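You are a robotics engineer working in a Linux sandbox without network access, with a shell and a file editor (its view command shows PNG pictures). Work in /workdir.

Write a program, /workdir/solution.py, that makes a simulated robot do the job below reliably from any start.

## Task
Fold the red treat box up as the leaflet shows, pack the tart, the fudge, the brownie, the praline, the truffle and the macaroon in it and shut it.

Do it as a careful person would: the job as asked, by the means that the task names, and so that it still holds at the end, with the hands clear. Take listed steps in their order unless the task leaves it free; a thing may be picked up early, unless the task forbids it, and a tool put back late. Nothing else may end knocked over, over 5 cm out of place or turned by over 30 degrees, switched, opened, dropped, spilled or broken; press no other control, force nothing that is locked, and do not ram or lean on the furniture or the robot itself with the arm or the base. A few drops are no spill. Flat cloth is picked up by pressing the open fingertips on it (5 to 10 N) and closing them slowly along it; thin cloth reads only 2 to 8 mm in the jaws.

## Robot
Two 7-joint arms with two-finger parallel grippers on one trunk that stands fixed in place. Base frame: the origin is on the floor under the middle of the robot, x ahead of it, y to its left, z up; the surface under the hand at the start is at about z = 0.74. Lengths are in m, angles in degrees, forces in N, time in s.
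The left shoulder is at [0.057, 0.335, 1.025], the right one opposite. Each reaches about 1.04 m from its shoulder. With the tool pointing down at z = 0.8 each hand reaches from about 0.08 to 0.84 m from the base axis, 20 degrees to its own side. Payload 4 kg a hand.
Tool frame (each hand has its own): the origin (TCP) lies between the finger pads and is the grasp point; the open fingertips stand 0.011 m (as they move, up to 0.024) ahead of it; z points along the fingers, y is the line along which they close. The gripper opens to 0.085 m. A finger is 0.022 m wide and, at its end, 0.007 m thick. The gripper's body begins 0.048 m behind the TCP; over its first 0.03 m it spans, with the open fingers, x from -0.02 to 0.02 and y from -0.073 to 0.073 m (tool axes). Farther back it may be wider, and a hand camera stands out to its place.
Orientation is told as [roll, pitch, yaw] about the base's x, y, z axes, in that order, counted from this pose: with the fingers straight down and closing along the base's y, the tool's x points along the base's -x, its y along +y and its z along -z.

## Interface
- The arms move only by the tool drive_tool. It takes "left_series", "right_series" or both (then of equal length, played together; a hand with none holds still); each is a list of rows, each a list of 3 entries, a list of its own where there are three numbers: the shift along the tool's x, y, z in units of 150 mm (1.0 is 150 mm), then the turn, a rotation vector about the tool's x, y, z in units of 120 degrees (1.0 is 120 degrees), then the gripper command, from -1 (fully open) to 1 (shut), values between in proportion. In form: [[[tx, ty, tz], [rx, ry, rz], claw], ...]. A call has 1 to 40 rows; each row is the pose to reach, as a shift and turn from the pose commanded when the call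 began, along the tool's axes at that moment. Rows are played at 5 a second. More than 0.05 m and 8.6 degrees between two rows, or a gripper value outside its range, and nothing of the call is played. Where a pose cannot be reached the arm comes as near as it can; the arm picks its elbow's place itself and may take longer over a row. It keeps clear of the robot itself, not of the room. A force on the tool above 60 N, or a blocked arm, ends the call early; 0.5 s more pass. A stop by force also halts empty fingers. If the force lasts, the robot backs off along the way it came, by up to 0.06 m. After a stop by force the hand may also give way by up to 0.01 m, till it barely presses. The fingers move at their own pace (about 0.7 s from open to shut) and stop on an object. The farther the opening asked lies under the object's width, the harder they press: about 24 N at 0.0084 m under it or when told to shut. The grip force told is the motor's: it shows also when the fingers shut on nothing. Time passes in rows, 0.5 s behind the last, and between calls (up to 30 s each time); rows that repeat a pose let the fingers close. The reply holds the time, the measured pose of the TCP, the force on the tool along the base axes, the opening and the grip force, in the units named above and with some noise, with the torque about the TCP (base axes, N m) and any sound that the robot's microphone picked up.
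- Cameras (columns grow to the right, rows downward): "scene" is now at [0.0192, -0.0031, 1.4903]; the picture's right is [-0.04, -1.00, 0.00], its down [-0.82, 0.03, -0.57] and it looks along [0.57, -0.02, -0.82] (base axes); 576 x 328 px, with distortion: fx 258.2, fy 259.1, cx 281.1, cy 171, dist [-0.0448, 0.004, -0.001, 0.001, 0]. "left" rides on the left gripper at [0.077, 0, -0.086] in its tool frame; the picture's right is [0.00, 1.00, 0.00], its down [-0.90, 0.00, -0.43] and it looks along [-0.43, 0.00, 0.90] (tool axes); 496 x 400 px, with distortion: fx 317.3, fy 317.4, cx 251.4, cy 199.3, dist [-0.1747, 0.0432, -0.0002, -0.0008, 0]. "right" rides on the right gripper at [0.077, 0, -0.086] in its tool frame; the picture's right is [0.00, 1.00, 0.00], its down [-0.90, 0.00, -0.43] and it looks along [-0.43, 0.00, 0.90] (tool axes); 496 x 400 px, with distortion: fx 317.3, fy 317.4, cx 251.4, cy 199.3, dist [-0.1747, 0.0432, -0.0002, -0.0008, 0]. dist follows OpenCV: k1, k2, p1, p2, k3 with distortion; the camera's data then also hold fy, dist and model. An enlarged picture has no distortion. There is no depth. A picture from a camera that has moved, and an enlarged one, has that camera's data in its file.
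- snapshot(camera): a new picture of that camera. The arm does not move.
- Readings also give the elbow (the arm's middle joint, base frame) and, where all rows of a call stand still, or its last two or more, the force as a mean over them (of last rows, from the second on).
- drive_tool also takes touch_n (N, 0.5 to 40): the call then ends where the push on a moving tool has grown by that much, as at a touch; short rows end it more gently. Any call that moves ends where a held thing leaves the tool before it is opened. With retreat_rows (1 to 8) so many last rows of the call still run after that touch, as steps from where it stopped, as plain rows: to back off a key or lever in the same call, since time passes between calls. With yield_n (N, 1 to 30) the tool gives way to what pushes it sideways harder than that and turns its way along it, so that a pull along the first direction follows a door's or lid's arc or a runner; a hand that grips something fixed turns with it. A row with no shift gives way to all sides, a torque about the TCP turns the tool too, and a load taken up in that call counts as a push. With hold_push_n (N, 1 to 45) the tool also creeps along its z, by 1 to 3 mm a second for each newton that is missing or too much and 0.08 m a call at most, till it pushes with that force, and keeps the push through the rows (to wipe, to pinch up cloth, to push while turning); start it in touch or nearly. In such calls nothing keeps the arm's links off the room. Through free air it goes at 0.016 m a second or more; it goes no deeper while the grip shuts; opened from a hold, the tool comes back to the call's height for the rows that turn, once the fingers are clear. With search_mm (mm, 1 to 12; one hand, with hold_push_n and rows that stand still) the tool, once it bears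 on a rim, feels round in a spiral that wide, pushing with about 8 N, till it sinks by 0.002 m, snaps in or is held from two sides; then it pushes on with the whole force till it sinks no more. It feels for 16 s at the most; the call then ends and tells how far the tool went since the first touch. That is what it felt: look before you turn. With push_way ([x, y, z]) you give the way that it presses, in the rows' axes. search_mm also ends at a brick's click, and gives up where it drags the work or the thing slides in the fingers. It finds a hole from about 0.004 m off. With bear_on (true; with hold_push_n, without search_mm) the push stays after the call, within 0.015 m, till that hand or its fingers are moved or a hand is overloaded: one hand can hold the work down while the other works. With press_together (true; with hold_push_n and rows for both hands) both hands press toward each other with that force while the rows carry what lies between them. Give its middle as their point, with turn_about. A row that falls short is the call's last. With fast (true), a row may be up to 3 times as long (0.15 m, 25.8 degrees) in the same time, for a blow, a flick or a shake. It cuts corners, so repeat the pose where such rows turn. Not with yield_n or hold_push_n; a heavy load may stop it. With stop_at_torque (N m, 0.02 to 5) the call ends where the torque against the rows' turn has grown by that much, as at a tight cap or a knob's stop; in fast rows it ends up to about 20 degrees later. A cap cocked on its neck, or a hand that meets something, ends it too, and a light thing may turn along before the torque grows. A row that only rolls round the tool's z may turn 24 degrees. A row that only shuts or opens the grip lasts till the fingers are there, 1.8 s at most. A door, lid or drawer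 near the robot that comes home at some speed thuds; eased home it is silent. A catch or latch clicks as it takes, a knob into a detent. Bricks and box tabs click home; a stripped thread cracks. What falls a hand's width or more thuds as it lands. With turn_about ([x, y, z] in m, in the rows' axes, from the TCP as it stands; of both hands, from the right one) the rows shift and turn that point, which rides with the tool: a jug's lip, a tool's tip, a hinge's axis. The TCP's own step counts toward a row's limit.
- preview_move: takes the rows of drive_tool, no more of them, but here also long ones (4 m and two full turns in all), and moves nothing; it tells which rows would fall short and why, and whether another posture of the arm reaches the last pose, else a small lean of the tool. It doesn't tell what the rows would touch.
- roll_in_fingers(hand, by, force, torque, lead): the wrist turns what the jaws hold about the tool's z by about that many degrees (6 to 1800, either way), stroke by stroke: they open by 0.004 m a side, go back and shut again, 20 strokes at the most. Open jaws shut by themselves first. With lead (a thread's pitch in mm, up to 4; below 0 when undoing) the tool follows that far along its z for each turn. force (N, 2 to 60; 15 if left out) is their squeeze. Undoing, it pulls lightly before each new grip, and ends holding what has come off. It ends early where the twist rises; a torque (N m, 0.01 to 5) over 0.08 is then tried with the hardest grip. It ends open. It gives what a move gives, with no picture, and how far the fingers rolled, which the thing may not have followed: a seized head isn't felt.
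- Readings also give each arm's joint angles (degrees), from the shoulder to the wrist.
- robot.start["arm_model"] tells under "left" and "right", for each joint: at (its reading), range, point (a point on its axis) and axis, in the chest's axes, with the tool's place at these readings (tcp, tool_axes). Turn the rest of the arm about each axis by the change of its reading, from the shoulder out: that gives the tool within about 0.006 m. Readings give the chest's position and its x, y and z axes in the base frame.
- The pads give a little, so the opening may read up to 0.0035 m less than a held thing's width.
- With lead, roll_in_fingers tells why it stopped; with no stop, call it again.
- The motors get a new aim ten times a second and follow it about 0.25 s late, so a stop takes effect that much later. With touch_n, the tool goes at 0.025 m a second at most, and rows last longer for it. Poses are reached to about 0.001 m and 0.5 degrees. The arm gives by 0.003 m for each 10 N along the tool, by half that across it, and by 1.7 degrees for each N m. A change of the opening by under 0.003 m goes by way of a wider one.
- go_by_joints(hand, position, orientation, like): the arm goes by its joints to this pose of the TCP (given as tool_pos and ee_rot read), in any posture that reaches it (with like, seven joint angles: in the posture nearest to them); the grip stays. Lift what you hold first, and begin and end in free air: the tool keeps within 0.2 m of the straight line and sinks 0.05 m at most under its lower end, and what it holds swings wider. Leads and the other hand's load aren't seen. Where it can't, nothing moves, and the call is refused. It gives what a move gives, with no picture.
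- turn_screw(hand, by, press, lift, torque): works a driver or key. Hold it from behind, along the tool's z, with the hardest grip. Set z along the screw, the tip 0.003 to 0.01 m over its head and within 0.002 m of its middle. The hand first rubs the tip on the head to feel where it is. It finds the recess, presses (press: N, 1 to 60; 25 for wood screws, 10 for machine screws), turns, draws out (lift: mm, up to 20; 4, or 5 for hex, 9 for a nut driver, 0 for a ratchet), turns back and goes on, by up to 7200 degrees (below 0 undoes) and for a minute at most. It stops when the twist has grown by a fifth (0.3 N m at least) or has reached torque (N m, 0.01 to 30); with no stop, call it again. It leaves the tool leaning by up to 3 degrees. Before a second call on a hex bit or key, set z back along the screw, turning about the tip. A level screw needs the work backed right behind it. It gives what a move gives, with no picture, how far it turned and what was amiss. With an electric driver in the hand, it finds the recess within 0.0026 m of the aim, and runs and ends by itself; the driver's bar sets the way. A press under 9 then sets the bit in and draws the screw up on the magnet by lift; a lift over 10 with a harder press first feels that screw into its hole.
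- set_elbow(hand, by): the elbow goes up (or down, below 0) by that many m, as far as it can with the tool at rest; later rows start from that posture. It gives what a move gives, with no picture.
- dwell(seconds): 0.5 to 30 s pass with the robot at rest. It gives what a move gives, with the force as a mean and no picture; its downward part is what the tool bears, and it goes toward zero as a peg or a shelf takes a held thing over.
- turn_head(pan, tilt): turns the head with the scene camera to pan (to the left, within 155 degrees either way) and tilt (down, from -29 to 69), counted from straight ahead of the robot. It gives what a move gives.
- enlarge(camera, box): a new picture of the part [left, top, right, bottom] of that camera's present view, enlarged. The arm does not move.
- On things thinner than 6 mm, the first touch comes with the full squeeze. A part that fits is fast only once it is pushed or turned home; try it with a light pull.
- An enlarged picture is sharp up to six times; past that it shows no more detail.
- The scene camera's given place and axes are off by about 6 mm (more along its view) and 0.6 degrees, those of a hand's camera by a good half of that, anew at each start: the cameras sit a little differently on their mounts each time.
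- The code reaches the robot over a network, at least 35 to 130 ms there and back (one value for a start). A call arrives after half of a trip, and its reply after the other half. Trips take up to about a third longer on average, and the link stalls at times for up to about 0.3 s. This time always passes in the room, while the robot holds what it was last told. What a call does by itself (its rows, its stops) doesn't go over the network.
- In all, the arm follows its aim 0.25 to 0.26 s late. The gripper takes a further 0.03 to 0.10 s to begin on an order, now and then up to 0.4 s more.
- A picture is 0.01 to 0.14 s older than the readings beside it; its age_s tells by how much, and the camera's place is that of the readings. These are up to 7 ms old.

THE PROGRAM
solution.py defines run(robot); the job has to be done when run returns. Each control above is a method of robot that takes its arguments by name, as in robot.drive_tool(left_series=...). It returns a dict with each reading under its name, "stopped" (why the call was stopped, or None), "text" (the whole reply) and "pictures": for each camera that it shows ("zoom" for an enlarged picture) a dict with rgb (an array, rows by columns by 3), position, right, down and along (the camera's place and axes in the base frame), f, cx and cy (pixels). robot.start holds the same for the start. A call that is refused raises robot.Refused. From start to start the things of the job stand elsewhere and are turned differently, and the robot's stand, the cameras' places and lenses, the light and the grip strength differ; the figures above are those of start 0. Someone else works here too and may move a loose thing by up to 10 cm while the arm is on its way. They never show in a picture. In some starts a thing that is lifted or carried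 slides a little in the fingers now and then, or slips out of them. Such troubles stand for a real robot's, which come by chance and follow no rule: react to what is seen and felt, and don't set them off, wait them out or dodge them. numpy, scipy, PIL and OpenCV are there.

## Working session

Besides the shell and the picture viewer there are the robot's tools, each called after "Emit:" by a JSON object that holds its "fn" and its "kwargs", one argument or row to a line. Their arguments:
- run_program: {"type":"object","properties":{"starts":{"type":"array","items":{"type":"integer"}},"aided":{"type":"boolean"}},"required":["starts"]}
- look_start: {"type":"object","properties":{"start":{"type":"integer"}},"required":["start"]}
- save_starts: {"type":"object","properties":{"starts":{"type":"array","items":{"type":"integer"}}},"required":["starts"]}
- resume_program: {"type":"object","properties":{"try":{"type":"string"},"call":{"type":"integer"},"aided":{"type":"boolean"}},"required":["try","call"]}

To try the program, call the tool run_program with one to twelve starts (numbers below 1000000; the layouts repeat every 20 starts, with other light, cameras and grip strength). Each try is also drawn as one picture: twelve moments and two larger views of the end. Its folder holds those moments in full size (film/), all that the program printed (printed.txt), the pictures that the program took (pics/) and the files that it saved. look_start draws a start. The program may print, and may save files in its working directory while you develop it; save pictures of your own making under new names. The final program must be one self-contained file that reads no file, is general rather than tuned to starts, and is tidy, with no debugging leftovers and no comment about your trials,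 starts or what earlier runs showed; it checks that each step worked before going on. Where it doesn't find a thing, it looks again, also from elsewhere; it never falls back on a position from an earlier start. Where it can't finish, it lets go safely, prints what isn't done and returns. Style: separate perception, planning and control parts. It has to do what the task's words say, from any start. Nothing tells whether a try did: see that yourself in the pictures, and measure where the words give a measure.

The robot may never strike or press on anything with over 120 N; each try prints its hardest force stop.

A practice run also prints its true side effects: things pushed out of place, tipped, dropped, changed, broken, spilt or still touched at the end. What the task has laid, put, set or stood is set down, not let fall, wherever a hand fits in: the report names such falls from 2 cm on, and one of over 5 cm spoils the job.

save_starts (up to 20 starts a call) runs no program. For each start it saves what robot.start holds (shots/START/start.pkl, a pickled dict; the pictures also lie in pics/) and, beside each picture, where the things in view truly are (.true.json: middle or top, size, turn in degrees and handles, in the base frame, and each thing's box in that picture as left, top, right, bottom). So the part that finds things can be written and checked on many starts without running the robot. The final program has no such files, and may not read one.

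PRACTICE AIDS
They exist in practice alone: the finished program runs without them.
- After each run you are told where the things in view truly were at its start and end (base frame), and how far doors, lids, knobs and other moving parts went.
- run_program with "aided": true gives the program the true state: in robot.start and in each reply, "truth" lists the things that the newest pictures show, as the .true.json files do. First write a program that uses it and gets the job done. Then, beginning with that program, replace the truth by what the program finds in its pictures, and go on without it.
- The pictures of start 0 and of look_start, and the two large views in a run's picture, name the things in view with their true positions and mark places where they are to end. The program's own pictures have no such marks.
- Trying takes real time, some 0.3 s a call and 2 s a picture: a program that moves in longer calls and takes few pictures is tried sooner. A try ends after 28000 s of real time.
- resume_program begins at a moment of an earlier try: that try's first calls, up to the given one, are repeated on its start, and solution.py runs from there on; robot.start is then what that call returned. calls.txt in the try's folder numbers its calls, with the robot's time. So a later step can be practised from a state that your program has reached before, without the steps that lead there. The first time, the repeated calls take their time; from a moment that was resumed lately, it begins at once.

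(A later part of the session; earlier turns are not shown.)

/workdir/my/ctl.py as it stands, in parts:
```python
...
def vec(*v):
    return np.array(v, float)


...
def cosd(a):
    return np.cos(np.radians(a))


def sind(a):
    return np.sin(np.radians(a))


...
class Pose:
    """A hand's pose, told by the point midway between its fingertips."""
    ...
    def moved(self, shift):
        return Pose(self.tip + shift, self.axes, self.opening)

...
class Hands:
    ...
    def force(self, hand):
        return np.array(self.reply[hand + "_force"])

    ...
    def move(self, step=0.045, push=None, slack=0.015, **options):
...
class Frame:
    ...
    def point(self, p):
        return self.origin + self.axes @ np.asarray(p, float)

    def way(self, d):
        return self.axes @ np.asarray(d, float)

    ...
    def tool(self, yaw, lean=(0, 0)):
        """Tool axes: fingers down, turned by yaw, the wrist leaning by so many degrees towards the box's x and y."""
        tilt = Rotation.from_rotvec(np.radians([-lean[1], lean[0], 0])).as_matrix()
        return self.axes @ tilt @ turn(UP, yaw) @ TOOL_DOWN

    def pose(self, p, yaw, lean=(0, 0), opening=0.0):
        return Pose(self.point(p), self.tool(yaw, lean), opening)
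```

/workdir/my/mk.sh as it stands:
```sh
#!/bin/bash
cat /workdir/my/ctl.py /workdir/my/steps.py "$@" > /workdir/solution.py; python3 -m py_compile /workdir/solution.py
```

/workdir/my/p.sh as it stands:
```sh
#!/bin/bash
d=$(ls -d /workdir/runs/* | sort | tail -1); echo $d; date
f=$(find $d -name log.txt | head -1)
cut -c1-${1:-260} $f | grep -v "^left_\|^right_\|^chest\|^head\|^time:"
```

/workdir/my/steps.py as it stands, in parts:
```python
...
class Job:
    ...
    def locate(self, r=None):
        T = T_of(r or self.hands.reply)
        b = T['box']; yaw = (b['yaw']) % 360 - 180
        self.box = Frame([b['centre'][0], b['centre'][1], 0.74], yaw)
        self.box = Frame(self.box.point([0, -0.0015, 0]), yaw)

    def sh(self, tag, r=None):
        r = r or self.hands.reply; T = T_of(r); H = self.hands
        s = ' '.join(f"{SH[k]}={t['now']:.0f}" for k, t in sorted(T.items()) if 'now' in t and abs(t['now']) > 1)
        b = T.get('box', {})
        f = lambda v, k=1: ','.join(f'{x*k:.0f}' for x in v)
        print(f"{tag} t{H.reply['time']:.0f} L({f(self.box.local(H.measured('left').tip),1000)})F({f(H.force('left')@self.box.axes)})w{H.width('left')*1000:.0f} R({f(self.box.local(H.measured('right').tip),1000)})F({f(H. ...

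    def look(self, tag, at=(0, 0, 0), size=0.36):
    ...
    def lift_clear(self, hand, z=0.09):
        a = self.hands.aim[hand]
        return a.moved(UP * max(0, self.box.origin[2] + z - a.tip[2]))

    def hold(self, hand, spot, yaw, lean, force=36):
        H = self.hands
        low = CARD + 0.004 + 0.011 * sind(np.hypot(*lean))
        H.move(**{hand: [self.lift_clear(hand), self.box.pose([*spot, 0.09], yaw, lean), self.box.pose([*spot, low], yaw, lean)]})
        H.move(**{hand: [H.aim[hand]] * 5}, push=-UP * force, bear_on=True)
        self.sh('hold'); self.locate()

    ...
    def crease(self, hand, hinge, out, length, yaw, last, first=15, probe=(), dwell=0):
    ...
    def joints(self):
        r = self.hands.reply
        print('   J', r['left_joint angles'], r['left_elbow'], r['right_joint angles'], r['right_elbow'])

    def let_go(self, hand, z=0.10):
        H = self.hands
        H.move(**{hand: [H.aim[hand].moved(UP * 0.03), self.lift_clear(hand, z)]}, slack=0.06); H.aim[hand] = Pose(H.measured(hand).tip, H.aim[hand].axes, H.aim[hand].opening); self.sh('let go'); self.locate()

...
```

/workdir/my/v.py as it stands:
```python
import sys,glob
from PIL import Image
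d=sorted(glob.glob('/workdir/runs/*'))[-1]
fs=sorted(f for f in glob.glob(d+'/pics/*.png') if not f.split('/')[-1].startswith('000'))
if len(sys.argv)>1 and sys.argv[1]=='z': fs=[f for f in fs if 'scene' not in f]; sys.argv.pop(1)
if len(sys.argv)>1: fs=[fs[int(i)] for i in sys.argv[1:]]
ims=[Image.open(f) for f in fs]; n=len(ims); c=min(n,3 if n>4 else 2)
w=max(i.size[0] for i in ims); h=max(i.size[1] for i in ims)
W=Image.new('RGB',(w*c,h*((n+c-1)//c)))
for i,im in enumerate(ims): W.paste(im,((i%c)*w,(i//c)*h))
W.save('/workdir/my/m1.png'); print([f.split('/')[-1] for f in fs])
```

```bash
cd /workdir && cat >> my/steps.py <<'E'

    def unload(self, hand, rest=1.0):
        H = self.hands
        for _ in range(4):
            f = H.force(hand)
            if np.linalg.norm(f) < 3: break
            H.move(**{hand: [H.aim[hand].moved(f * 0.0006)] * 2}, slack=0.05)
        self.sh('unload')

    def lift_lid(self, hand, top=60):
        H, box = self.hands, self.box
        def at(phi, opening, grip=0.025):
            back = vec(0, -cosd(phi), sind(phi)); flap = vec(0, -cosd(phi + 82), sind(phi + 82))
            return box.pose(vec(0, -0.0965, 0.0015) + back * 0.2385 + flap * (0.047 - grip), 180, (0, phi * 0.85 - 8), opening)
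        H.move(**{hand: [self.lift_clear(hand), at(0, 0.04, -0.04), at(0, 0.04)]}); self.sh('astride')
        H.move(**{hand: [at(0, 0.0)] * 3}); self.sh('pinch')
        H.move(**{hand: [at(p, 0.0) for p in np.linspace(0, top, 7)[1:]]}); self.sh('lifted'); self.joints()
        H.reply = self.robot.dwell(seconds=3); self.sh('dwell')
        H.move(**{hand: [at(p, 0.0) for p in np.linspace(top, top / 2, 4)[1:]]}); self.sh('lowered')
        H.move(**{hand: [at(top / 2, 0.04)] * 3 + [at(top / 2, 0.04, -0.02)]}); self.sh('off')

    def lid_pose(self, phi, rho, lean=-35):
        """Fingertip on the lid's outer face; phi: 0 flat open, 90 upright, 180 shut; rho from the lid's hinge."""
        wall = min(phi, 90)
        hinge = vec(0, -0.0965 - 0.0555 * cosd(wall), 0.0015 + 0.0555 * sind(wall))
        along, normal = vec(0, -cosd(phi), sind(phi)), vec(0, -sind(phi), -cosd(phi))
        axes = self.box.tool(90, (0, lean))
        thick = 0.011 * abs(self.box.way(normal) @ axes[:, 0]) + 0.0015
        return Pose(self.box.point(hinge + along * rho + normal * thick), axes)
E
cat > my/r6.py <<'E'
def run(robot):
    J = Job(robot); H = J.hands; box = J.box
    J.crease('right', (0, -0.335), (0, -1), 0.047, 90, 135, first=40, probe=(142,), dwell=6)
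    J.unload('left'); J.let_go('left')
    J.hold('left', (0, 0.04), 180, (0, 25), force=20)
    H.move(right=[J.box.pose([0, -0.36, 0.10], 180)])
    J.lift_lid('right'); J.locate(); box = J.box
    H.move(right=[box.pose([0, -0.33, 0.22], 135, (0, 0)), box.pose([0, -0.38, 0.18], 90, (0, -35)), box.pose([0, -0.36, 0.07], 90, (0, -35))]); J.sh('behind'); J.joints()
    J.look('lid', (0, -0.2, 0.05), 0.35)
    def corner(phi):
        c = vec(0, -0.0965 - 0.2385 * cosd(phi), 0.0015 + 0.2385 * sind(phi))
        return box.pose(c + 0.025 * vec(0, sind(35), -cosd(35)) + 0.0125 * vec(0, -cosd(35), -sind(35)), 90, (0, -35))
    H.move(right=[corner(p) for p in (22, 30, 40, 50, 58)]); J.sh('raise')
    H.move(right=[J.lid_pose(p, 0.158) for p in (65, 75, 85, 95)]); J.sh('raise')
    H.move(right=[J.lid_pose(p, r) for p, r in ((100, 0.13), (105, 0.10), (110, 0.075), (115, 0.06))]); J.sh('over')
    J.look('lid', (0, -0.05, 0.1), 0.35)
    J.unload('left')
    H.move(left=[box.pose([0, 0.07, 0.075], 180, (0, 25)), box.pose([0, 0.16, 0.075], 180, (0, 25))]); J.sh('L out'); J.locate()
    for p in (125, 135, 145, 155, 160):
        H.move(right=[J.lid_pose(p, 0.06)]); J.sh(f'over {p}')
    J.look('lid', (0, 0, 0.07), 0.3)
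E
my/mk.sh my/r6.py
```

```text
(no output)
```

Emit:
{"fn": "resume_program", "kwargs": {
  "try": "031_start17",
  "call": 122,
  "aided": true
}}

```text
start 17: the program crashed; ended at 252 s after 12 calls; force stops 0; side effects: treats roll is still touched; picture: runs/032_start17/film.png
truly, at the start (base frame, m): red treat box middle [0.527, -0.206, 0.741], turned -180.0 degrees; tart middle [0.404, 0.087, 0.749], turned 153.0 degrees; red treat box inside top [0.527, -0.208, 0.743], turned -180.0 degrees; fudge middle [0.56, 0.177, 0.749], turned -145.0 degrees; brownie middle [0.401, 0.225, 0.749], turned -163.0 degrees; praline middle [0.539, 0.277, 0.748], turned 130.0 degrees; truffle middle [0.619, 0.058, 0.753], turned -115.0 degrees; macaroon middle [0.625, 0.31, 0.752], turned 7.0 degrees; red treat box front wall middle [0.527, -0.082, 0.741], turned to -0.0 degrees (shut 90.0, open 0.0); red treat box wall top middle [0.527, -0.051, 0.741], turned to -0.0 degrees (shut 90.0, open 0.0); red treat box right side middle [0.408, -0.207, 0.741], turned to 0.0 degrees (shut 90.0, open 0.0); red treat box right front ear middle [0.408, -0.084, 0.741], turned to -0.0 degrees (shut 90.0, open 0.0); red treat box left side middle [0.647, -0.206, 0.741], turned to 0.0 degrees (shut 90.0, open 0.0); red treat box inner wall middle [0.526, -0.021, 0.741], turned to -0.0 degrees (shut 90.0, open 0.0); red treat box left front ear middle [0.646, -0.083, 0.741], turned to -0.0 degrees (shut 90.0, open 0.0); red treat box back wall middle [0.528, -0.331, 0.741], turned to -0.0 degrees (shut 90.0, open 0.0)
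truly, at the end (base frame, m): red treat box middle [0.526, -0.1, 0.742], turned -179.0 degrees; tart middle [0.404, 0.087, 0.749], turned 153.0 degrees; red treat box inside top [0.526, -0.102, 0.743], turned -179.0 degrees; fudge middle [0.56, 0.177, 0.749], turned -145.0 degrees; brownie middle [0.401, 0.225, 0.749], turned -163.0 degrees; praline middle [0.539, 0.277, 0.748], turned 130.0 degrees; truffle middle [0.619, 0.058, 0.753], turned -115.0 degrees; macaroon middle [0.625, 0.31, 0.752], turned 7.0 degrees; red treat box wall top middle [0.525, -0.007, 0.797], turned to 83.2 degrees (shut 90.0, open 0.0); red treat box lid flap middle [0.532, -0.438, 0.764], turned to 82.9 degrees (shut 90.0, open 0.0); red treat box left side middle [0.618, -0.099, 0.769], turned to 88.9 degrees (shut 90.0, open 0.0); red treat box right side middle [0.434, -0.102, 0.769], turned to 88.9 degrees (shut 90.0, open 0.0); red treat box right back ear middle [0.465, -0.192, 0.77], turned to 94.4 degrees (shut 90.0, open 0.0); red treat box left back ear middle [0.591, -0.194, 0.77], turned to 86.1 degrees (shut 90.0, open 0.0); red treat box lid middle [0.53, -0.343, 0.741], turned to 0.0 degrees (shut 90.0, open 0.0); red treat box left lid wing middle [0.619, -0.346, 0.763], turned to 84.9 degrees (shut 90.0, open 0.0)
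truly, parts that move: red treat box front wall turns from 90 (shut) to 0 (open) degrees: -0 at the start, -0 to 89.5 on the way, 89.5 at the end; red treat box wall top turns from 90 (shut) to 0 (open) degrees: -0 at the start, -0 to 83.2 on the way, 83.2 at the end; red treat box right side turns from 90 (shut) to 0 (open) degrees: 0 at the start, 0 to 88.9 on the way, 88.9 at the end; red treat box right front ear turns from 90 (shut) to 0 (open) degrees: -0 at the start, -0 to -0 on the way, -0 at the end; red treat box left side turns from 90 (shut) to 0 (open) degrees: 0 at the start, 0 to 88.9 on the way, 88.9 at the end; red treat box inner wall turns from 90 (shut) to 0 (open) degrees: -0 at the start, -0 to -0 on the way, -0 at the end; red treat box left front ear turns from 90 (shut) to 0 (open) degrees: -0 at the start, -0 to -0 on the way, -0 at the end; red treat box back wall turns from 90 (shut) to 0 (open) degrees: -0 at the start, -0.1 to -0 on the way, -0 at the end
Traceback (most recent call last):
  File "solution.py", line 356, in run
    J.hold('left', (0, 0.04), 180, (0, 25), force=20)
    ~~~~~~^^^^^^^^^^^^^^^^^^^^^^^^^^^^^^^^^^^^^^^^^^^
  File "solution.py", line 188, in hold
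    H.move(**{hand: [self.lift_clear(hand), self.box.pose([*spot, 0.09], yaw, lean), self.box.pose([*spot, low], yaw, lean)]})
    ~~~~~~^^^^^^^^^^^^^^^^^^^^^^^^^^^^^^^^^^^^^^^^^^^^^^^^^^^^^^^^^^^^^^^^^^^^^^^^^^^^^^^^^^^^^^^^^^^^^^^^^^^^^^^^^^^^^^^^^^^^
  File "solution.py", line 119, in move
    raise Failure("the %s hand fell short" % h)
<run_path>.Failure: the left hand fell short
```

```bash
cd /workdir && sh my/p.sh | sed 's/[lr]fe=[0-9]* //g; s/fw=[0-9]* //; s/iw=[0-9]* //; s/ls=89 //; s/rs=89 //; s/wt=8[0-9] //'; python3 my/v.py z
```

```text
/workdir/runs/032_start17
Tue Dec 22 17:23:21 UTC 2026
under t232 L(-3,-200,5)F(-1,5,35)w0 R(0,-396,2)F(0,-0,0)w0 | lbe=86 lw=85 flap=46 rbe=94 rw=83 | box(0,0,2) -179.0 0
over t235 L(-3,-200,5)F(-1,3,36)w0 R(0,-324,28)F(-0,-1,3)w0 | lbe=86 lw=85 flap=129 rbe=94 rw=83 | box(0,0,2) -179.0 0
over 142 t236 L(-3,-200,5)F(-0,4,35)w0 R(-0,-319,23)F(-0,-1,2)w0 | lbe=86 lw=85 flap=141 rbe=94 rw=83 | box(0,0,2) -179.0 0
dwell t243 L(-3,-200,5)F(-1,3,36)w0 R(-0,-319,23)F(1,-1,4)w0 | lbe=86 lw=85 flap=142 rbe=94 rw=83 | box(0,0,2) -179.0 0
back t245 L(-3,-200,5)F(-2,7,36)w0 R(0,-376,76)F(0,0,-1)w0 | lbe=86 lw=85 flap=83 rbe=94 rw=83 | box(0,0,2) -179.0 0
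unload t249 L(-7,-193,6)F(1,-0,2)w0 R(0,-376,75)F(-0,0,1)w0 | lbe=86 lw=85 flap=83 rbe=94 rw=83 | box(-3,5,1) -179.0 0
let go t250 L(-6,-197,97)F(0,-1,0)w0 R(0,-376,75)F(-1,0,-0)w0 | lbe=86 lw=85 flap=83 rbe=94 rw=83 | box(-3,6,2) -179.0 0
left joints allow a turn about the tool's z of: [250.0, -190.0]Traceback (most recent call last):
  File "/workdir/my/v.py", line 8, in <module>
    w=max(i.size[0] for i in ims); h=max(i.size[1] for i in ims)
ValueError: max() iterable argument is empty
```

```bash
cd /workdir && tail -3 runs/032_start17/calls.txt; sed -i "/J.crease('right', (0, -0.335)/d; /J.unload('left'); J.let_go/d; s/J.hold('left', (0, 0.04), 180, (0, 25), force=20)/J.hold('left', (0, 0.02), 180, (0, 15), force=20)/; s/box.pose(\[0, 0.07, 0.075\], 180, (0, 25))/box.pose([0, 0.025, 0.03], 180, (0, 15)), box.pose([0, 0.05, 0.075], 180, (0, 25))/" my/r6.py; my/mk.sh my/r6.py
```

```text
132 248.6 s drive_tool
133 249.9 s drive_tool
134 252.3 s drive_tool
```

Emit:
{"fn": "resume_program", "kwargs": {
  "try": "032_start17",
  "call": 133,
  "aided": true
}}

```text
start 17: the program ran to its end; ended at 286 s after 25 calls; force stops 0; side effects: none; picture: runs/033_start17/film.png
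truly, at the start (base frame, m): red treat box middle [0.527, -0.206, 0.741], turned -180.0 degrees; tart middle [0.404, 0.087, 0.749], turned 153.0 degrees; red treat box inside top [0.527, -0.208, 0.743], turned -180.0 degrees; fudge middle [0.56, 0.177, 0.749], turned -145.0 degrees; brownie middle [0.401, 0.225, 0.749], turned -163.0 degrees; praline middle [0.539, 0.277, 0.748], turned 130.0 degrees; truffle middle [0.619, 0.058, 0.753], turned -115.0 degrees; macaroon middle [0.625, 0.31, 0.752], turned 7.0 degrees; red treat box front wall middle [0.527, -0.082, 0.741], turned to -0.0 degrees (shut 90.0, open 0.0); red treat box wall top middle [0.527, -0.051, 0.741], turned to -0.0 degrees (shut 90.0, open 0.0); red treat box right side middle [0.408, -0.207, 0.741], turned to 0.0 degrees (shut 90.0, open 0.0); red treat box right front ear middle [0.408, -0.084, 0.741], turned to -0.0 degrees (shut 90.0, open 0.0); red treat box left side middle [0.647, -0.206, 0.741], turned to 0.0 degrees (shut 90.0, open 0.0); red treat box inner wall middle [0.526, -0.021, 0.741], turned to -0.0 degrees (shut 90.0, open 0.0); red treat box left front ear middle [0.646, -0.083, 0.741], turned to -0.0 degrees (shut 90.0, open 0.0); red treat box back wall middle [0.528, -0.331, 0.741], turned to -0.0 degrees (shut 90.0, open 0.0)
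truly, at the end (base frame, m): red treat box middle [0.526, -0.101, 0.741], turned -179.0 degrees; tart middle [0.404, 0.087, 0.749], turned 153.0 degrees; red treat box inside top [0.526, -0.103, 0.743], turned -179.0 degrees; fudge middle [0.56, 0.177, 0.749], turned -145.0 degrees; brownie middle [0.401, 0.225, 0.749], turned -163.0 degrees; praline middle [0.539, 0.277, 0.748], turned 130.0 degrees; truffle middle [0.619, 0.058, 0.753], turned -115.0 degrees; macaroon middle [0.625, 0.31, 0.752], turned 7.0 degrees; red treat box wall top middle [0.524, -0.008, 0.797], turned to 81.3 degrees (shut 90.0, open 0.0); red treat box front wall middle [0.524, -0.005, 0.769], turned to 89.5 degrees (shut 90.0, open 0.0); red treat box right back ear middle [0.465, -0.193, 0.77], turned to 94.4 degrees (shut 90.0, open 0.0); red treat box inner wall middle [0.524, -0.012, 0.77], turned to 97.8 degrees (shut 90.0, open 0.0); red treat box left back ear middle [0.59, -0.195, 0.77], turned to 86.1 degrees (shut 90.0, open 0.0); red treat box back wall middle [0.528, -0.225, 0.749], turned to 15.9 degrees (shut 90.0, open 0.0); red treat box left front ear middle [0.587, -0.007, 0.77], turned to 89.6 degrees (shut 90.0, open 0.0); red treat box right front ear middle [0.462, -0.009, 0.77], turned to 89.6 degrees (shut 90.0, open 0.0)
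truly, parts that move: red treat box front wall turns from 90 (shut) to 0 (open) degrees: -0 at the start, -0 to 89.5 on the way, 89.5 at the end; red treat box wall top turns from 90 (shut) to 0 (open) degrees: -0 at the start, -0 to 81.4 on the way, 81.3 at the end; red treat box right side turns from 90 (shut) to 0 (open) degrees: 0 at the start, 0 to 88.8 on the way, 88.8 at the end; red treat box right front ear turns from 90 (shut) to 0 (open) degrees: -0 at the start, -0 to 89.6 on the way, 89.6 at the end; red treat box left side turns from 90 (shut) to 0 (open) degrees: 0 at the start, 0 to 88.8 on the way, 88.8 at the end; red treat box inner wall turns from 90 (shut) to 0 (open) degrees: -0 at the start, -0 to 97.8 on the way, 97.8 at the end; red treat box left front ear turns from 90 (shut) to 0 (open) degrees: -0 at the start, -0 to 89.6 on the way, 89.6 at the end; red treat box back wall turns from 90 (shut) to 0 (open) degrees: -0 at the start, -0.1 to 48.9 on the way, 15.9 at the end
```

```bash
cd /workdir && sh my/p.sh | sed 's/[lr]fe=[0-9]* //g; s/fw=[0-9]* //; s/iw=[0-9]* //; s/ls=89 //; s/rs=89 //; s/wt=8[0-9] //'; python3 my/v.py z
```

```text
/workdir/runs/033_start17
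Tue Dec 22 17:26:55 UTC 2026
hold t254 L(2,21,3)F(-5,5,19)w0 R(3,-382,75)F(-1,0,-1)w0 | lbe=86 lw=85 flap=83 rbe=94 rw=83 | box(1,-1,1) -179.0 0
astride t258 L(1,22,3)F(-5,5,21)w0 R(1,-338,24)F(-1,-0,-0)w40 | lbe=86 lw=85 flap=83 rbe=94 rw=83 | box(0,0,1) -179.0 0
pinch t259 L(2,21,3)F(-5,4,20)w0 R(-0,-337,24)F(-0,2,0)w3 | lbe=86 lw=85 flap=81 rbe=94 rw=83 | box(-0,-1,1) -179.0 0
lifted t262 L(2,20,3)F(-3,4,19)w0 R(-1,-201,222)F(2,-3,2)w3 | bw=49 lbe=86 lw=85 lid=14 flap=71 rbe=94 rw=83 | box(-0,-2,1) -179.0 0
   J [35.0, 53.0, 0.8, 80.1, -21.1, 39.2, -20.1] [0.3384, 0.1391, 1.2778] [26.8, 37.6, -3.0, 81.6, 39.0, 86.2, -40.4] [0.2925, -0.2185, 1.3583]
dwell t266 L(2,20,3)F(-3,3,20)w0 R(-1,-200,223)F(2,-3,2)w3 | bw=49 lbe=86 lw=85 lid=14 flap=70 rbe=94 rw=83 | box(-0,-2,1) -179.0 0
lowered t267 L(2,20,3)F(-3,3,20)w0 R(-1,-296,141)F(-2,-3,1)w3 | bw=27 lbe=86 lw=85 lid=4 flap=78 rbe=94 rw=83 | box(1,-2,1) -179.0 0
off t269 L(2,20,3)F(-2,2,19)w0 R(1,-275,182)F(-0,-1,-0)w40 | bw=14 lbe=86 lw=85 lid=-2 flap=78 rbe=94 rw=83 | box(1,-2,1) -179.0 0
behind t273 L(1,22,3)F(-2,3,20)w0 R(0,-360,71)F(-0,-0,-1)w0 | bw=14 lbe=86 lw=85 lid=-2 flap=78 rbe=94 rw=83 | box(0,0,1) -179.0 0
   J [35.0, 53.0, 0.8, 80.1, -21.1, 39.2, -20.1] [0.3384, 0.1391, 1.2778] [-36.0, 52.7, -2.8, 76.2, -27.1, 74.6, -42.0] [0.3302, -0.5314, 1.2781]
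LOOK lid t273 L(1,22,3)F(-2,3,20)w0 R(0,-360,71)F(-0,-0,-1)w0 | bw=14 lbe=86 lid=-2 flap=78 rbe=94 | box(0,0,1) -179.0 0
raise t275 L(1,22,3)F(-1,4,19)w0 R(-1,-218,176)F(-0,0,2)w0 | bw=17 lbe=86 flap=83 rbe=94 | box(0,0,1) -179.0 0
raise t276 L(1,22,3)F(-2,2,19)w0 R(1,-93,215)F(-0,-0,-0)w0 | bw=17 lbe=86 lw=85 rbe=94 rw=83 | box(0,0,1) -179.0 0
over t278 L(2,21,3)F(-3,2,18)w0 R(1,-79,116)F(-1,0,0)w0 | bw=17 lbe=86 lw=85 rbe=94 | box(0,0,1) -179.0 0
LOOK lid t278 L(2,21,3)F(-3,2,18)w0 R(1,-79,116)F(-1,0,0)w0 | lbe=86 rbe=94 | box(0,0,1) -179.0 0
unload t280 L(-2,24,4)F(2,-1,2)w0 R(1,-79,116)F(0,1,1)w0 | lbe=86 rbe=94 | box(-2,1,1) -179.0 0
L out t282 L(-1,160,75)F(-0,-1,0)w0 R(1,-79,116)F(-0,1,0)w0 | bw=16 lbe=86 rbe=94 | box(-2,2,1) -179.0 0
over 125 t283 L(1,158,74)F(-1,-0,0)w0 R(-1,-66,108)F(0,-0,1)w0 | bw=16 lbe=86 rbe=94 | box(0,0,1) -179.0 0
over 135 t284 L(1,158,74)F(1,0,1)w0 R(-1,-56,102)F(0,1,-0)w0 | bw=16 lbe=86 rbe=94 | box(0,0,1) -179.0 0
over 145 t284 L(1,158,74)F(-1,0,-0)w0 R(-1,-48,92)F(-0,1,-1)w0 | bw=16 lbe=86 rbe=94 | box(0,0,1) -179.0 0
over 155 t285 L(1,158,74)F(-0,0,0)w0 R(1,-43,85)F(0,-0,-1)w0 | bw=16 lbe=86 rbe=94 | box(0,0,1) -179.0 0
over 160 t286 L(1,158,74)F(0,0,0)w0 R(-0,-42,82)F(-0,-1,-0)w0 | bw=16 lbe=86 rbe=94 | box(0,0,1) -179.0 0
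LOOK lid t286 L(1,158,74)F(0,0,0)w0 R(-0,-42,82)F(-0,-1,-0)w0 | bw=16 lbe=86 rbe=94 | box(0,0,1) -179.0 0
['187_zoom.png', '191_zoom.png', '200_zoom.png']
```

```bash
cd /workdir && sed -n 134,146p runs/033_start17/calls.txt
cat > my/r6.py <<'E'
def run(robot):
    J = Job(robot); H = J.hands; box = J.box
    H.move(right=[box.pose([0, -0.33, 0.18], 135, (0, 0)), box.pose([0, -0.38, 0.12], 90, (0, -35)), box.pose([0, -0.36, 0.02], 90, (0, -35))]); J.sh('behind')
    def corner(phi):
        c = vec(0, -0.0965 - 0.2385 * cosd(phi), 0.0015 + 0.2385 * sind(phi))
        return box.pose(c + 0.025 * vec(0, sind(35), -cosd(35)) + 0.0125 * vec(0, -cosd(35), -sind(35)), 90, (0, -35))
    H.move(right=[corner(p) for p in (11, 16, 22, 30)]); J.sh('raise')
    H.move(right=[corner(p) for p in (40, 50, 58)]); J.sh('raise')
    H.move(right=[J.lid_pose(p, 0.158) for p in (65, 75, 85, 95)]); J.sh('raise')
    H.move(right=[J.lid_pose(p, r) for p, r in ((100, 0.13), (105, 0.10), (110, 0.075), (115, 0.06))]); J.sh('over')
    J.look('lid', (0, -0.05, 0.1), 0.35)
    J.unload('left')
    H.move(left=[box.pose([0, 0.025, 0.03], 180, (0, 15)), box.pose([0, 0.05, 0.075], 180, (0, 25)), box.pose([0, 0.16, 0.075], 180, (0, 25))]); J.sh('L out'); J.locate()
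    for p in (125, 135, 145, 155, 160):
        H.move(right=[J.lid_pose(p, 0.06)]); J.sh(f'over {p}')
    J.look('lid', (0, 0, 0.07), 0.3)
E
my/mk.sh my/r6.py
```

```text
134 252.1 s drive_tool
135 253.7 s drive_tool
136 256.5 s drive_tool
137 257.9 s drive_tool
138 259.1 s drive_tool
139 262.1 s drive_tool
140 265.6 s dwell
141 267.4 s drive_tool
142 268.8 s drive_tool
143 272.6 s drive_tool
144 272.7 s snapshot
145 272.8 s enlarge
146 274.6 s drive_tool
```

Emit:
{"fn": "resume_program", "kwargs": {
  "try": "033_start17",
  "call": 141,
  "aided": true
}}

```text
start 17: the program crashed; ended at 271 s after 1 calls; force stops 1, the hardest at 60 N; side effects: treats is still touched; treats flap is still touched; treats roll is still touched; picture: runs/034_start17/film.png
truly, at the start (base frame, m): red treat box middle [0.527, -0.206, 0.741], turned -180.0 degrees; tart middle [0.404, 0.087, 0.749], turned 153.0 degrees; red treat box inside top [0.527, -0.208, 0.743], turned -180.0 degrees; fudge middle [0.56, 0.177, 0.749], turned -145.0 degrees; brownie middle [0.401, 0.225, 0.749], turned -163.0 degrees; praline middle [0.539, 0.277, 0.748], turned 130.0 degrees; truffle middle [0.619, 0.058, 0.753], turned -115.0 degrees; macaroon middle [0.625, 0.31, 0.752], turned 7.0 degrees; red treat box front wall middle [0.527, -0.082, 0.741], turned to -0.0 degrees (shut 90.0, open 0.0); red treat box wall top middle [0.527, -0.051, 0.741], turned to -0.0 degrees (shut 90.0, open 0.0); red treat box right side middle [0.408, -0.207, 0.741], turned to 0.0 degrees (shut 90.0, open 0.0); red treat box right front ear middle [0.408, -0.084, 0.741], turned to -0.0 degrees (shut 90.0, open 0.0); red treat box left side middle [0.647, -0.206, 0.741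], turned to 0.0 degrees (shut 90.0, open 0.0); red treat box inner wall middle [0.526, -0.021, 0.741], turned to -0.0 degrees (shut 90.0, open 0.0); red treat box left front ear middle [0.646, -0.083, 0.741], turned to -0.0 degrees (shut 90.0, open 0.0); red treat box back wall middle [0.528, -0.331, 0.741], turned to -0.0 degrees (shut 90.0, open 0.0)
truly, at the end (base frame, m): red treat box middle [0.542, -0.112, 0.771], turned 175.0 degrees; tart middle [0.404, 0.087, 0.749], turned 153.0 degrees; red treat box inside top [0.542, -0.114, 0.772], turned 175.0 degrees; fudge middle [0.56, 0.177, 0.749], turned -145.0 degrees; brownie middle [0.401, 0.225, 0.749], turned -163.0 degrees; praline middle [0.539, 0.277, 0.748], turned 130.0 degrees; truffle middle [0.619, 0.058, 0.753], turned -115.0 degrees; macaroon middle [0.625, 0.31, 0.752], turned 7.0 degrees; red treat box lid flap middle [0.516, -0.46, 0.786], turned to 52.8 degrees (shut 90.0, open 0.0); red treat box inner wall middle [0.559, -0.024, 0.798], turned to 96.7 degrees (shut 90.0, open 0.0); red treat box wall top middle [0.568, -0.021, 0.823], turned to 82.4 degrees (shut 90.0, open 0.0); red treat box right side middle [0.464, -0.105, 0.826], turned to 88.8 degrees (shut 90.0, open 0.0); red treat box left side middle [0.637, -0.121, 0.767], turned to 88.8 degrees (shut 90.0, open 0.0); red treat box lid middle [0.52, -0.355, 0.772], turned to -4.9 degrees (shut 90.0, open 0.0); red treat box right back ear middle [0.483, -0.198, 0.818], turned to 94.3 degrees (shut 90.0, open 0.0); red treat box left back ear middle [0.601, -0.213, 0.777], turned to 85.9 degrees (shut 90.0, open 0.0)
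truly, parts that move: red treat box front wall turns from 90 (shut) to 0 (open) degrees: -0 at the start, -0 to -0 on the way, -0 at the end; red treat box wall top turns from 90 (shut) to 0 (open) degrees: -0 at the start, -0 to 82.4 on the way, 82.4 at the end; red treat box right side turns from 90 (shut) to 0 (open) degrees: 0 at the start, 0 to 88.8 on the way, 88.8 at the end; red treat box right front ear turns from 90 (shut) to 0 (open) degrees: -0 at the start, -0 to -0 on the way, -0 at the end; red treat box left side turns from 90 (shut) to 0 (open) degrees: 0 at the start, 0 to 88.8 on the way, 88.8 at the end; red treat box inner wall turns from 90 (shut) to 0 (open) degrees: -0 at the start, -0 to 96.7 on the way, 96.7 at the end; red treat box left front ear turns from 90 (shut) to 0 (open) degrees: -0 at the start, -0 to -0 on the way, -0 at the end; red treat box back wall turns from 90 (shut) to 0 (open) degrees: -0 at the start, -0 to 48.9 on the way, 3.4 at the end
Traceback (most recent call last):
  File "solution.py", line 354, in run
    H.move(right=[box.pose([0, -0.33, 0.18], 135, (0, 0)), box.pose([0, -0.38, 0.12], 90, (0, -35)), box.pose([0, -0.36, 0.02], 90, (0, -35))]); J.sh('behind')
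    ~~~~~~^^^^^^^^^^^^^^^^^^^^^^^^^^^^^^^^^^^^^^^^^^^^^^^^^^^^^^^^^^^^^^^^^^^^^^^^^^^^^^^^^^^^^^^^^^^^^^^^^^^^^^^^^^^^^^^^^^^^^^^^^^^^^^^^^^^^^
  File "solution.py", line 123, in move
    raise Failure(stopped)
<run_path>.Failure: stopped in row 16 (right hand): the force on the tool passed its limit at 60 N (the readings are from after the stop); the commanded pose is now the measured one
```

```bash
cd /workdir && sh my/p.sh | sed 's/[lr]fe=[0-9]* //g; s/fw=[0-9]* //; s/iw=[0-9]* //; s/ls=89 //; s/rs=89 //; s/wt=8[0-9] //'; python3 my/v.py z
```

```text
/workdir/runs/034_start17
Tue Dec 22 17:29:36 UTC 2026
NOTE ['stops so far: 1, the hardest at 60 N']Traceback (most recent call last):
  File "/workdir/my/v.py", line 8, in <module>
    w=max(i.size[0] for i in ims); h=max(i.size[1] for i in ims)
ValueError: max() iterable argument is empty
```

Emit:
{"fn": "resume_program", "kwargs": {
  "try": "033_start17",
  "call": 142,
  "aided": true
}}

```text
start 17: the program ran to its end; ended at 290 s after 16 calls; force stops 0; side effects: treats flap is still touched; picture: runs/035_start17/film.png
truly, at the start (base frame, m): red treat box middle [0.527, -0.206, 0.741], turned -180.0 degrees; tart middle [0.404, 0.087, 0.749], turned 153.0 degrees; red treat box inside top [0.527, -0.208, 0.743], turned -180.0 degrees; fudge middle [0.56, 0.177, 0.749], turned -145.0 degrees; brownie middle [0.401, 0.225, 0.749], turned -163.0 degrees; praline middle [0.539, 0.277, 0.748], turned 130.0 degrees; truffle middle [0.619, 0.058, 0.753], turned -115.0 degrees; macaroon middle [0.625, 0.31, 0.752], turned 7.0 degrees; red treat box front wall middle [0.527, -0.082, 0.741], turned to -0.0 degrees (shut 90.0, open 0.0); red treat box wall top middle [0.527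, -0.051, 0.741], turned to -0.0 degrees (shut 90.0, open 0.0); red treat box right side middle [0.408, -0.207, 0.741], turned to 0.0 degrees (shut 90.0, open 0.0); red treat box right front ear middle [0.408, -0.084, 0.741], turned to -0.0 degrees (shut 90.0, open 0.0); red treat box left side middle [0.647, -0.206, 0.741], turned to 0.0 degrees (shut 90.0, open 0.0); red treat box inner wall middle [0.526, -0.021, 0.741], turned to -0.0 degrees (shut 90.0, open 0.0); red treat box left front ear middle [0.646, -0.083, 0.741], turned to -0.0 degrees (shut 90.0, open 0.0); red treat box back wall middle [0.528, -0.331, 0.741], turned to -0.0 degrees (shut 90.0, open 0.0)
truly, at the end (base frame, m): red treat box middle [0.521, 0.159, 0.741], turned -179.0 degrees; tart middle [0.403, 0.087, 0.749], turned 154.0 degrees; red treat box inside top [0.521, 0.157, 0.743], turned -179.0 degrees; fudge middle [0.563, 0.275, 0.749], turned -179.0 degrees; brownie middle [0.396, 0.238, 0.749], turned -140.0 degrees; praline middle [0.539, 0.315, 0.748], turned 130.0 degrees; macaroon middle [0.625, 0.31, 0.752], turned 7.0 degrees; red treat box lid middle [0.524, -0.033, 0.852], turned to 9.2 degrees (shut 90.0, open 0.0); red treat box back wall middle [0.523, 0.042, 0.761], turned to 43.4 degrees (shut 90.0, open 0.0); red treat box left back ear middle [0.585, 0.065, 0.77], turned to 86.4 degrees (shut 90.0, open 0.0); red treat box right back ear middle [0.46, 0.067, 0.77], turned to 94.1 degrees (shut 90.0, open 0.0); red treat box lid flap middle [0.525, -0.07, 0.938], turned to 91.7 degrees (shut 90.0, open 0.0); red treat box left lid wing middle [0.613, -0.017, 0.868], turned to 84.8 degrees (shut 90.0, open 0.0); red treat box right lid wing middle [0.434, -0.02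, 0.868], turned to 83.2 degrees (shut 90.0, open 0.0); red treat box left side middle [0.613, 0.16, 0.769], turned to 88.8 degrees (shut 90.0, open 0.0); red treat box right side middle [0.429, 0.158, 0.769], turned to 88.8 degrees (shut 90.0, open 0.0)
truly, parts that move: red treat box front wall turns from 90 (shut) to 0 (open) degrees: -0 at the start, -0 to 89.5 on the way, 89.5 at the end; red treat box wall top turns from 90 (shut) to 0 (open) degrees: -0 at the start, -0 to 81.4 on the way, 81.3 at the end; red treat box right side turns from 90 (shut) to 0 (open) degrees: 0 at the start, 0 to 88.8 on the way, 88.8 at the end; red treat box right front ear turns from 90 (shut) to 0 (open) degrees: -0 at the start, -0 to 89.6 on the way, 89.6 at the end; red treat box left side turns from 90 (shut) to 0 (open) degrees: 0 at the start, 0 to 88.8 on the way, 88.8 at the end; red treat box inner wall turns from 90 (shut) to 0 (open) degrees: -0 at the start, -0 to 97.8 on the way, 97.8 at the end; red treat box left front ear turns from 90 (shut) to 0 (open) degrees: -0 at the start, -0 to 89.6 on the way, 89.6 at the end; red treat box back wall turns from 90 (shut) to 0 (open) degrees: -0 at the start, -0 to 90.5 on the way, 43.4 at the end
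```

```bash
cd /workdir && sh my/p.sh | sed 's/[lr]fe=[0-9]* //g; s/fw=[0-9]* //; s/iw=[0-9]* //; s/ls=89 //; s/rs=89 //; s/wt=8[0-9] //'; python3 my/v.py z; tail -12 runs/035*/calls.txt
```

```text
/workdir/runs/035_start17
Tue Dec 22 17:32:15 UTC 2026
behind t273 L(1,22,3)F(-3,2,19)w0 R(0,-360,21)F(1,-0,1)w0 | flap=78 rbe=94 | box(0,0,1) -179.0 0
raise t275 L(1,22,3)F(-2,2,18)w0 R(-0,-299,94)F(-1,-0,1)w0 | lid=2 flap=78 | box(0,0,1) -179.0 0
raise t277 L(1,22,3)F(-2,2,20)w0 R(2,-219,175)F(-2,-1,0)w0 | lid=9 flap=78 | box(0,0,1) -179.0 0
raise t278 L(2,22,3)F(-2,1,19)w0 R(-0,-93,216)F(-0,-1,-0)w0 | lid=10 flap=78 | box(0,0,1) -179.0 0
over t279 L(2,22,3)F(-3,2,19)w0 R(-1,-76,114)F(-1,-2,2)w0 | bw=90 lid=24 | box(0,0,1) -179.0 0
LOOK lid t279 L(2,22,3)F(-3,2,19)w0 R(-1,-76,114)F(-1,-2,2)w0 | lid=24 | box(0,0,1) -179.0 0
unload t282 L(-2,25,4)F(1,-0,2)w0 R(-0,-77,113)F(0,-0,2)w0 | lid=20 | box(-2,5,1) -179.0 0
L out t284 L(-0,160,77)F(0,-0,0)w0 R(0,-77,112)F(-0,0,-1)w0 | lw=85 lid=9 flap=78 | box(1,94,1) 180.0 0
over 125 t286 L(-2,65,76)F(-0,1,-0)w0 R(0,-67,109)F(-0,-0,0)w0 | bw=56 lbe=87 lw=85 lid=10 flap=79 rbe=94 rw=83 | box(-6,101,1) -179.0 0
over 135 t287 L(-2,65,76)F(0,-0,-1)w0 R(0,-56,102)F(0,-0,0)w0 | bw=52 lbe=87 lw=85 lid=9 flap=83 rbe=94 rw=83 | box(-6,124,1) -179.0 0
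over 145 t288 L(-2,65,76)F(1,-0,-1)w0 R(-2,-48,92)F(-0,0,1)w0 | bw=48 lbe=86 lw=85 lid=10 flap=87 rbe=94 rw=83 | box(-7,147,1) -179.0 0
over 155 t289 L(-2,65,76)F(1,1,0)w0 R(0,-43,86)F(1,-1,1)w0 | bw=45 lbe=86 lw=85 lid=9 flap=90 rbe=94 rw=83 | box(-6,160,1) -179.0 0
over 160 t290 L(-2,65,76)F(1,0,0)w0 R(-0,-42,81)F(-0,-2,1)w0 | bw=43 lbe=86 lw=85 lid=9 flap=92 rbe=94 rw=83 | box(-6,168,1) -179.0 0
LOOK lid t290 L(-2,65,76)F(1,0,0)w0 R(-0,-42,81)F(-0,-2,1)w0 | bw=43 lbe=86 lw=85 lid=9 flap=92 rbe=94 rw=83 | box(-6,168,1) -179.0 0
['193_zoom.png', '202_zoom.png']
147 279.4 s drive_tool
148 279.5 s snapshot
149 279.6 s enlarge
150 280.6 s drive_tool
151 281.6 s drive_tool
152 283.5 s drive_tool
153 285.6 s drive_tool
154 287.1 s drive_tool
155 287.9 s drive_tool
156 288.7 s drive_tool
157 289.5 s drive_tool
158 289.6 s enlarge
```

```bash
cd /workdir
cat > my/r7.py <<'E'
def run(robot):
    J = Job(robot); H = J.hands; box = J.box
    H.move(right=[J.lid_pose(p, r) for p, r in ((115, 0.10), (116, 0.15), (120, 0.15))]); J.sh('over')
    J.unload('left')
    H.move(left=[box.pose([0, 0.025, 0.03], 180, (0, 15)), box.pose([0, 0.055, 0.07], 180, (0, 25)), box.pose([0, 0.125, 0.07], 180, (0, 30)), box.pose([0, 0.115, 0.04], 180, (0, 30))]); J.sh('L out'); J.locate()
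    J.look('lid', (0, -0.05, 0.1), 0.35)
    for p, r in ((128, 0.14), (136, 0.125), (144, 0.10), (152, 0.075), (158, 0.06)):
        H.move(right=[J.lid_pose(p, r)] * 2); J.sh(f'over {p}')
    J.look('lid', (0, 0, 0.07), 0.3); J.locate(); box = J.box
    H.move(left=[box.pose([0, 0.13, 0.045], 180, (0, 25)), box.pose([0, 0.125, 0.066], 180, (0, 25))]); J.sh('L up')
    for y in (0.105, 0.095, 0.087):
        H.move(left=[box.pose([0, y, 0.066], 180, (0, 25))] * 2); J.sh(f'tuck {y}')
    J.look('tuck', (0, 0.03, 0.07), 0.3)
    for p in (164, 168, 171):
        H.move(right=[J.lid_pose(p, 0.06)] * 2); J.sh(f'over {p}')
    H.move(left=[box.pose([0, 0.10, 0.068], 180, (0, 25)), box.pose([0, 0.16, 0.08], 180, (0, 25))]); J.sh('L out')
    H.move(right=[J.lid_pose(174, 0.10), J.lid_pose(180, 0.15), J.lid_pose(181, 0.15)]); J.sh('shut')
    H.reply = robot.dwell(seconds=6); J.sh('dwell')
    H.move(right=[J.lid_pose(175, 0.15), J.lid_pose(170, 0.15), H.aim['right'].moved([0, -0.1, 0.1])]); J.sh('R off')
    H.reply = robot.dwell(seconds=4); J.sh('dwell')
    J.look('end', (0, 0, 0.05), 0.3)
E
my/mk.sh my/r7.py
```

```text
(no output)
```

Emit:
{"fn": "resume_program", "kwargs": {
  "try": "035_start17",
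  "call": 147,
  "aided": true
}}

```text
start 17: the program ran to its end; ended at 316 s after 27 calls; force stops 0; side effects: sweet fudge on the floor; sweet praline on the floor; picture: runs/036_start17/film.png
truly, at the start (base frame, m): red treat box middle [0.527, -0.206, 0.741], turned -180.0 degrees; tart middle [0.404, 0.087, 0.749], turned 153.0 degrees; red treat box inside top [0.527, -0.208, 0.743], turned -180.0 degrees; fudge middle [0.56, 0.177, 0.749], turned -145.0 degrees; brownie middle [0.401, 0.225, 0.749], turned -163.0 degrees; praline middle [0.539, 0.277, 0.748], turned 130.0 degrees; truffle middle [0.619, 0.058, 0.753], turned -115.0 degrees; macaroon middle [0.625, 0.31, 0.752], turned 7.0 degrees; red treat box front wall middle [0.527, -0.082, 0.741], turned to -0.0 degrees (shut 90.0, open 0.0); red treat box wall top middle [0.527, -0.051, 0.741], turned to -0.0 degrees (shut 90.0, open 0.0); red treat box right side middle [0.408, -0.207, 0.741], turned to 0.0 degrees (shut 90.0, open 0.0); red treat box right front ear middle [0.408, -0.084, 0.741], turned to -0.0 degrees (shut 90.0, open 0.0); red treat box left side middle [0.647, -0.206, 0.741], turned to 0.0 degrees (shut 90.0, open 0.0); red treat box inner wall middle [0.526, -0.021, 0.741], turned to -0.0 degrees (shut 90.0, open 0.0); red treat box left front ear middle [0.646, -0.083, 0.741], turned to -0.0 degrees (shut 90.0, open 0.0); red treat box back wall middle [0.528, -0.331, 0.741], turned to -0.0 degrees (shut 90.0, open 0.0)
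truly, at the end (base frame, m): red treat box middle [0.511, 0.407, 0.741], turned -179.0 degrees; tart middle [0.403, 0.087, 0.749], turned 154.0 degrees; red treat box inside top [0.511, 0.406, 0.743], turned -179.0 degrees; brownie middle [0.394, 0.243, 0.749], turned -129.0 degrees; praline middle [0.515, 0.319, 0.008], turned 127.0 degrees; truffle middle [0.631, 0.094, 0.753], turned -150.0 degrees; macaroon middle [0.634, 0.326, 0.752], turned -13.0 degrees; red treat box back wall middle [0.514, 0.288, 0.758], turned to 35.4 degrees (shut 90.0, open 0.0); red treat box lid middle [0.515, 0.201, 0.838], turned to 9.8 degrees (shut 90.0, open 0.0); red treat box lid flap middle [0.516, 0.151, 0.921], turned to 83.6 degrees (shut 90.0, open 0.0); red treat box left back ear middle [0.576, 0.313, 0.77], turned to 86.1 degrees (shut 90.0, open 0.0); red treat box right back ear middle [0.45, 0.315, 0.77], turned to 94.0 degrees (shut 90.0, open 0.0); red treat box left lid wing middle [0.604, 0.216, 0.856], turned to 84.8 degrees (shut 90.0, open 0.0); red treat box right lid wing middle [0.426, 0.212, 0.856], turned to 83.1 degrees (shut 90.0, open 0.0); red treat box left side middle [0.603, 0.409, 0.769], turned to 88.8 degrees (shut 90.0, open 0.0); red treat box right side middle [0.419, 0.405, 0.769], turned to 88.8 degrees (shut 90.0, open 0.0)
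truly, parts that move: red treat box front wall turns from 90 (shut) to 0 (open) degrees: -0 at the start, -0 to 89.6 on the way, 89.6 at the end; red treat box wall top turns from 90 (shut) to 0 (open) degrees: -0 at the start, -0 to 81.4 on the way, 81.3 at the end; red treat box right side turns from 90 (shut) to 0 (open) degrees: 0 at the start, 0 to 88.8 on the way, 88.8 at the end; red treat box right front ear turns from 90 (shut) to 0 (open) degrees: -0 at the start, -0 to -0 on the way, -0 at the end; red treat box left side turns from 90 (shut) to 0 (open) degrees: 0 at the start, 0 to 88.8 on the way, 88.8 at the end; red treat box inner wall turns from 90 (shut) to 0 (open) degrees: -0 at the start, -0 to 97.9 on the way, 97.9 at the end; red treat box left front ear turns from 90 (shut) to 0 (open) degrees: -0 at the start, -0 to 89.6 on the way, 89.6 at the end; red treat box back wall turns from 90 (shut) to 0 (open) degrees: -0 at the start, -0 to 90.5 on the way, 35.4 at the end
```

```bash
cd /workdir && sh my/p.sh | sed 's/[lr]fe=[0-9]* //g; s/fw=[0-9]* //; s/iw=[0-9]* //; s/ls=89 //; s/rs=89 //; s/wt=8[0-9] //'; python3 my/v.py z
```

```text
/workdir/runs/036_start17
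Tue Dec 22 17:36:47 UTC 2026
over t281 L(2,22,3)F(-2,2,19)w0 R(-0,-27,190)F(1,-1,1)w0 | lid=29 flap=78 | box(0,0,1) -179.0 0
unload t284 L(-2,25,5)F(0,-0,-0)w0 R(0,-27,189)F(1,0,-1)w0 | bw=90 lid=22 flap=78 | box(-2,22,2) -179.0 0
L out t286 L(2,115,41)F(-0,-1,-1)w0 R(0,-27,189)F(1,-0,0)w0 | lw=85 lid=19 flap=71 | box(-1,57,1) -179.0 0
LOOK lid t286 L(3,58,41)F(-0,-1,-1)w0 R(1,-84,189)F(1,-0,0)w0 | lw=85 lid=19 flap=71 rw=83 | box(0,0,1) -179.0 0
over 128 t287 L(2,58,40)F(-1,0,0)w0 R(0,-13,170)F(0,-1,0)w0 | lw=85 lid=20 flap=71 | box(-2,62,1) -179.0 0
over 136 t289 L(2,58,40)F(-0,0,0)w0 R(-1,-9,146)F(0,-1,0)w0 | bw=68 lbe=88 lw=85 lid=16 flap=71 rbe=94 rw=83 | box(-3,129,1) -179.0 0
over 144 t290 L(2,58,40)F(0,1,-1)w0 R(1,-17,117)F(-1,0,0)w0 | bw=62 lbe=87 lw=85 lid=15 flap=71 rbe=94 rw=83 | box(-3,131,2) -179.0 0
over 152 t291 L(2,58,40)F(-1,0,0)w0 R(-0,-32,95)F(-0,-1,0)w0 | bw=50 lbe=87 lw=85 lid=14 flap=76 rbe=94 rw=83 | box(-3,156,1) -179.0 0
over 158 t292 L(2,58,40)F(0,-1,0)w0 R(1,-42,84)F(-0,-0,0)w0 | bw=46 lbe=86 lw=85 lid=13 flap=77 rbe=94 rw=83 | box(-2,165,1) -179.0 0
LOOK lid t292 L(2,58,40)F(0,-1,0)w0 R(1,-42,84)F(-0,-0,0)w0 | bw=46 lbe=86 lw=85 lid=13 flap=77 rbe=94 rw=83 | box(-2,165,1) -179.0 0
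L up t294 L(0,124,69)F(0,-1,0)w0 R(2,-207,83)F(1,-0,-1)w0 | lw=85 lid=10 flap=77 rw=83 | box(-1,55,1) -179.0 0
tuck 0.105 t295 L(-1,106,66)F(-0,0,0)w0 R(2,-207,84)F(0,0,0)w0 | lw=85 lid=10 flap=77 | box(-1,55,1) -179.0 0
tuck 0.095 t296 L(1,94,66)F(-1,0,-0)w0 R(2,-207,84)F(-1,-0,-1)w0 | lw=85 lid=10 flap=77 | box(-1,55,1) -179.0 0
tuck 0.087 t297 L(-0,87,67)F(0,-0,1)w0 R(2,-207,84)F(0,0,-0)w0 | lw=85 lid=10 flap=77 | box(-1,55,1) -179.0 0
LOOK tuck t297 L(-0,87,67)F(0,-0,1)w0 R(2,-207,84)F(0,0,-0)w0 | lid=10 flap=77 | box(-1,55,1) -179.0 0
over 164 t298 L(-0,88,67)F(-0,0,0)w0 R(-0,-40,77)F(-0,0,0)w0 | bw=38 lbe=86 lw=85 lid=11 flap=93 rbe=94 rw=83 | box(-1,175,1) -180.0 0
over 168 t300 L(-0,87,67)F(-1,0,0)w0 R(1,-40,75)F(-0,-1,1)w0 | bw=38 lbe=86 lw=85 lid=11 flap=95 rbe=94 rw=83 | box(-1,175,1) -180.0 0
over 171 t300 L(-0,87,67)F(1,1,-0)w0 R(-1,-38,73)F(1,0,1)w0 | bw=37 lbe=86 lw=85 lid=11 flap=97 rbe=94 rw=83 | box(-1,179,1) -180.0 0
L out t302 L(-0,160,81)F(-1,-0,-1)w0 R(-0,-38,73)F(-1,-0,2)w0 | lw=85 lid=11 flap=97 rw=83 | box(-1,179,1) -180.0 0
NOTE ['heard: thud, thud, thud']
shut t303 L(-0,160,80)F(0,1,0)w0 R(-0,54,61)F(1,0,1)w0 | bw=33 lbe=86 lw=85 lid=10 flap=94 rbe=94 rw=83 | box(-5,288,1) -179.0 0
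dwell t310 L(-0,160,80)F(-1,-0,-0)w0 R(-0,53,62)F(-0,-1,-0)w0 | bw=33 lbe=86 lw=85 lid=10 flap=93 rbe=94 rw=83 | box(-5,288,1) -179.0 0
R off t311 L(-0,160,80)F(-0,-0,0)w0 R(-3,-46,162)F(0,-0,-0)w0 | bw=35 lbe=86 lw=85 lid=10 flap=84 rbe=94 rw=83 | box(-5,288,1) -179.0 0
dwell t316 L(-0,160,80)F(1,-0,0)w0 R(-2,-46,162)F(-1,0,1)w0 | bw=35 lbe=86 lw=85 lid=10 flap=84 rbe=94 rw=83 | box(-5,288,1) -179.0 0
LOOK end t316 L(-0,160,80)F(1,-0,0)w0 R(-2,-46,162)F(-1,0,1)w0 | bw=35 lbe=86 lw=85 lid=10 flap=84 rbe=94 rw=83 | box(-5,288,1) -179.0 0
['200_zoom.png', '206_zoom.png', '211_zoom.png', '221_zoom.png']
```

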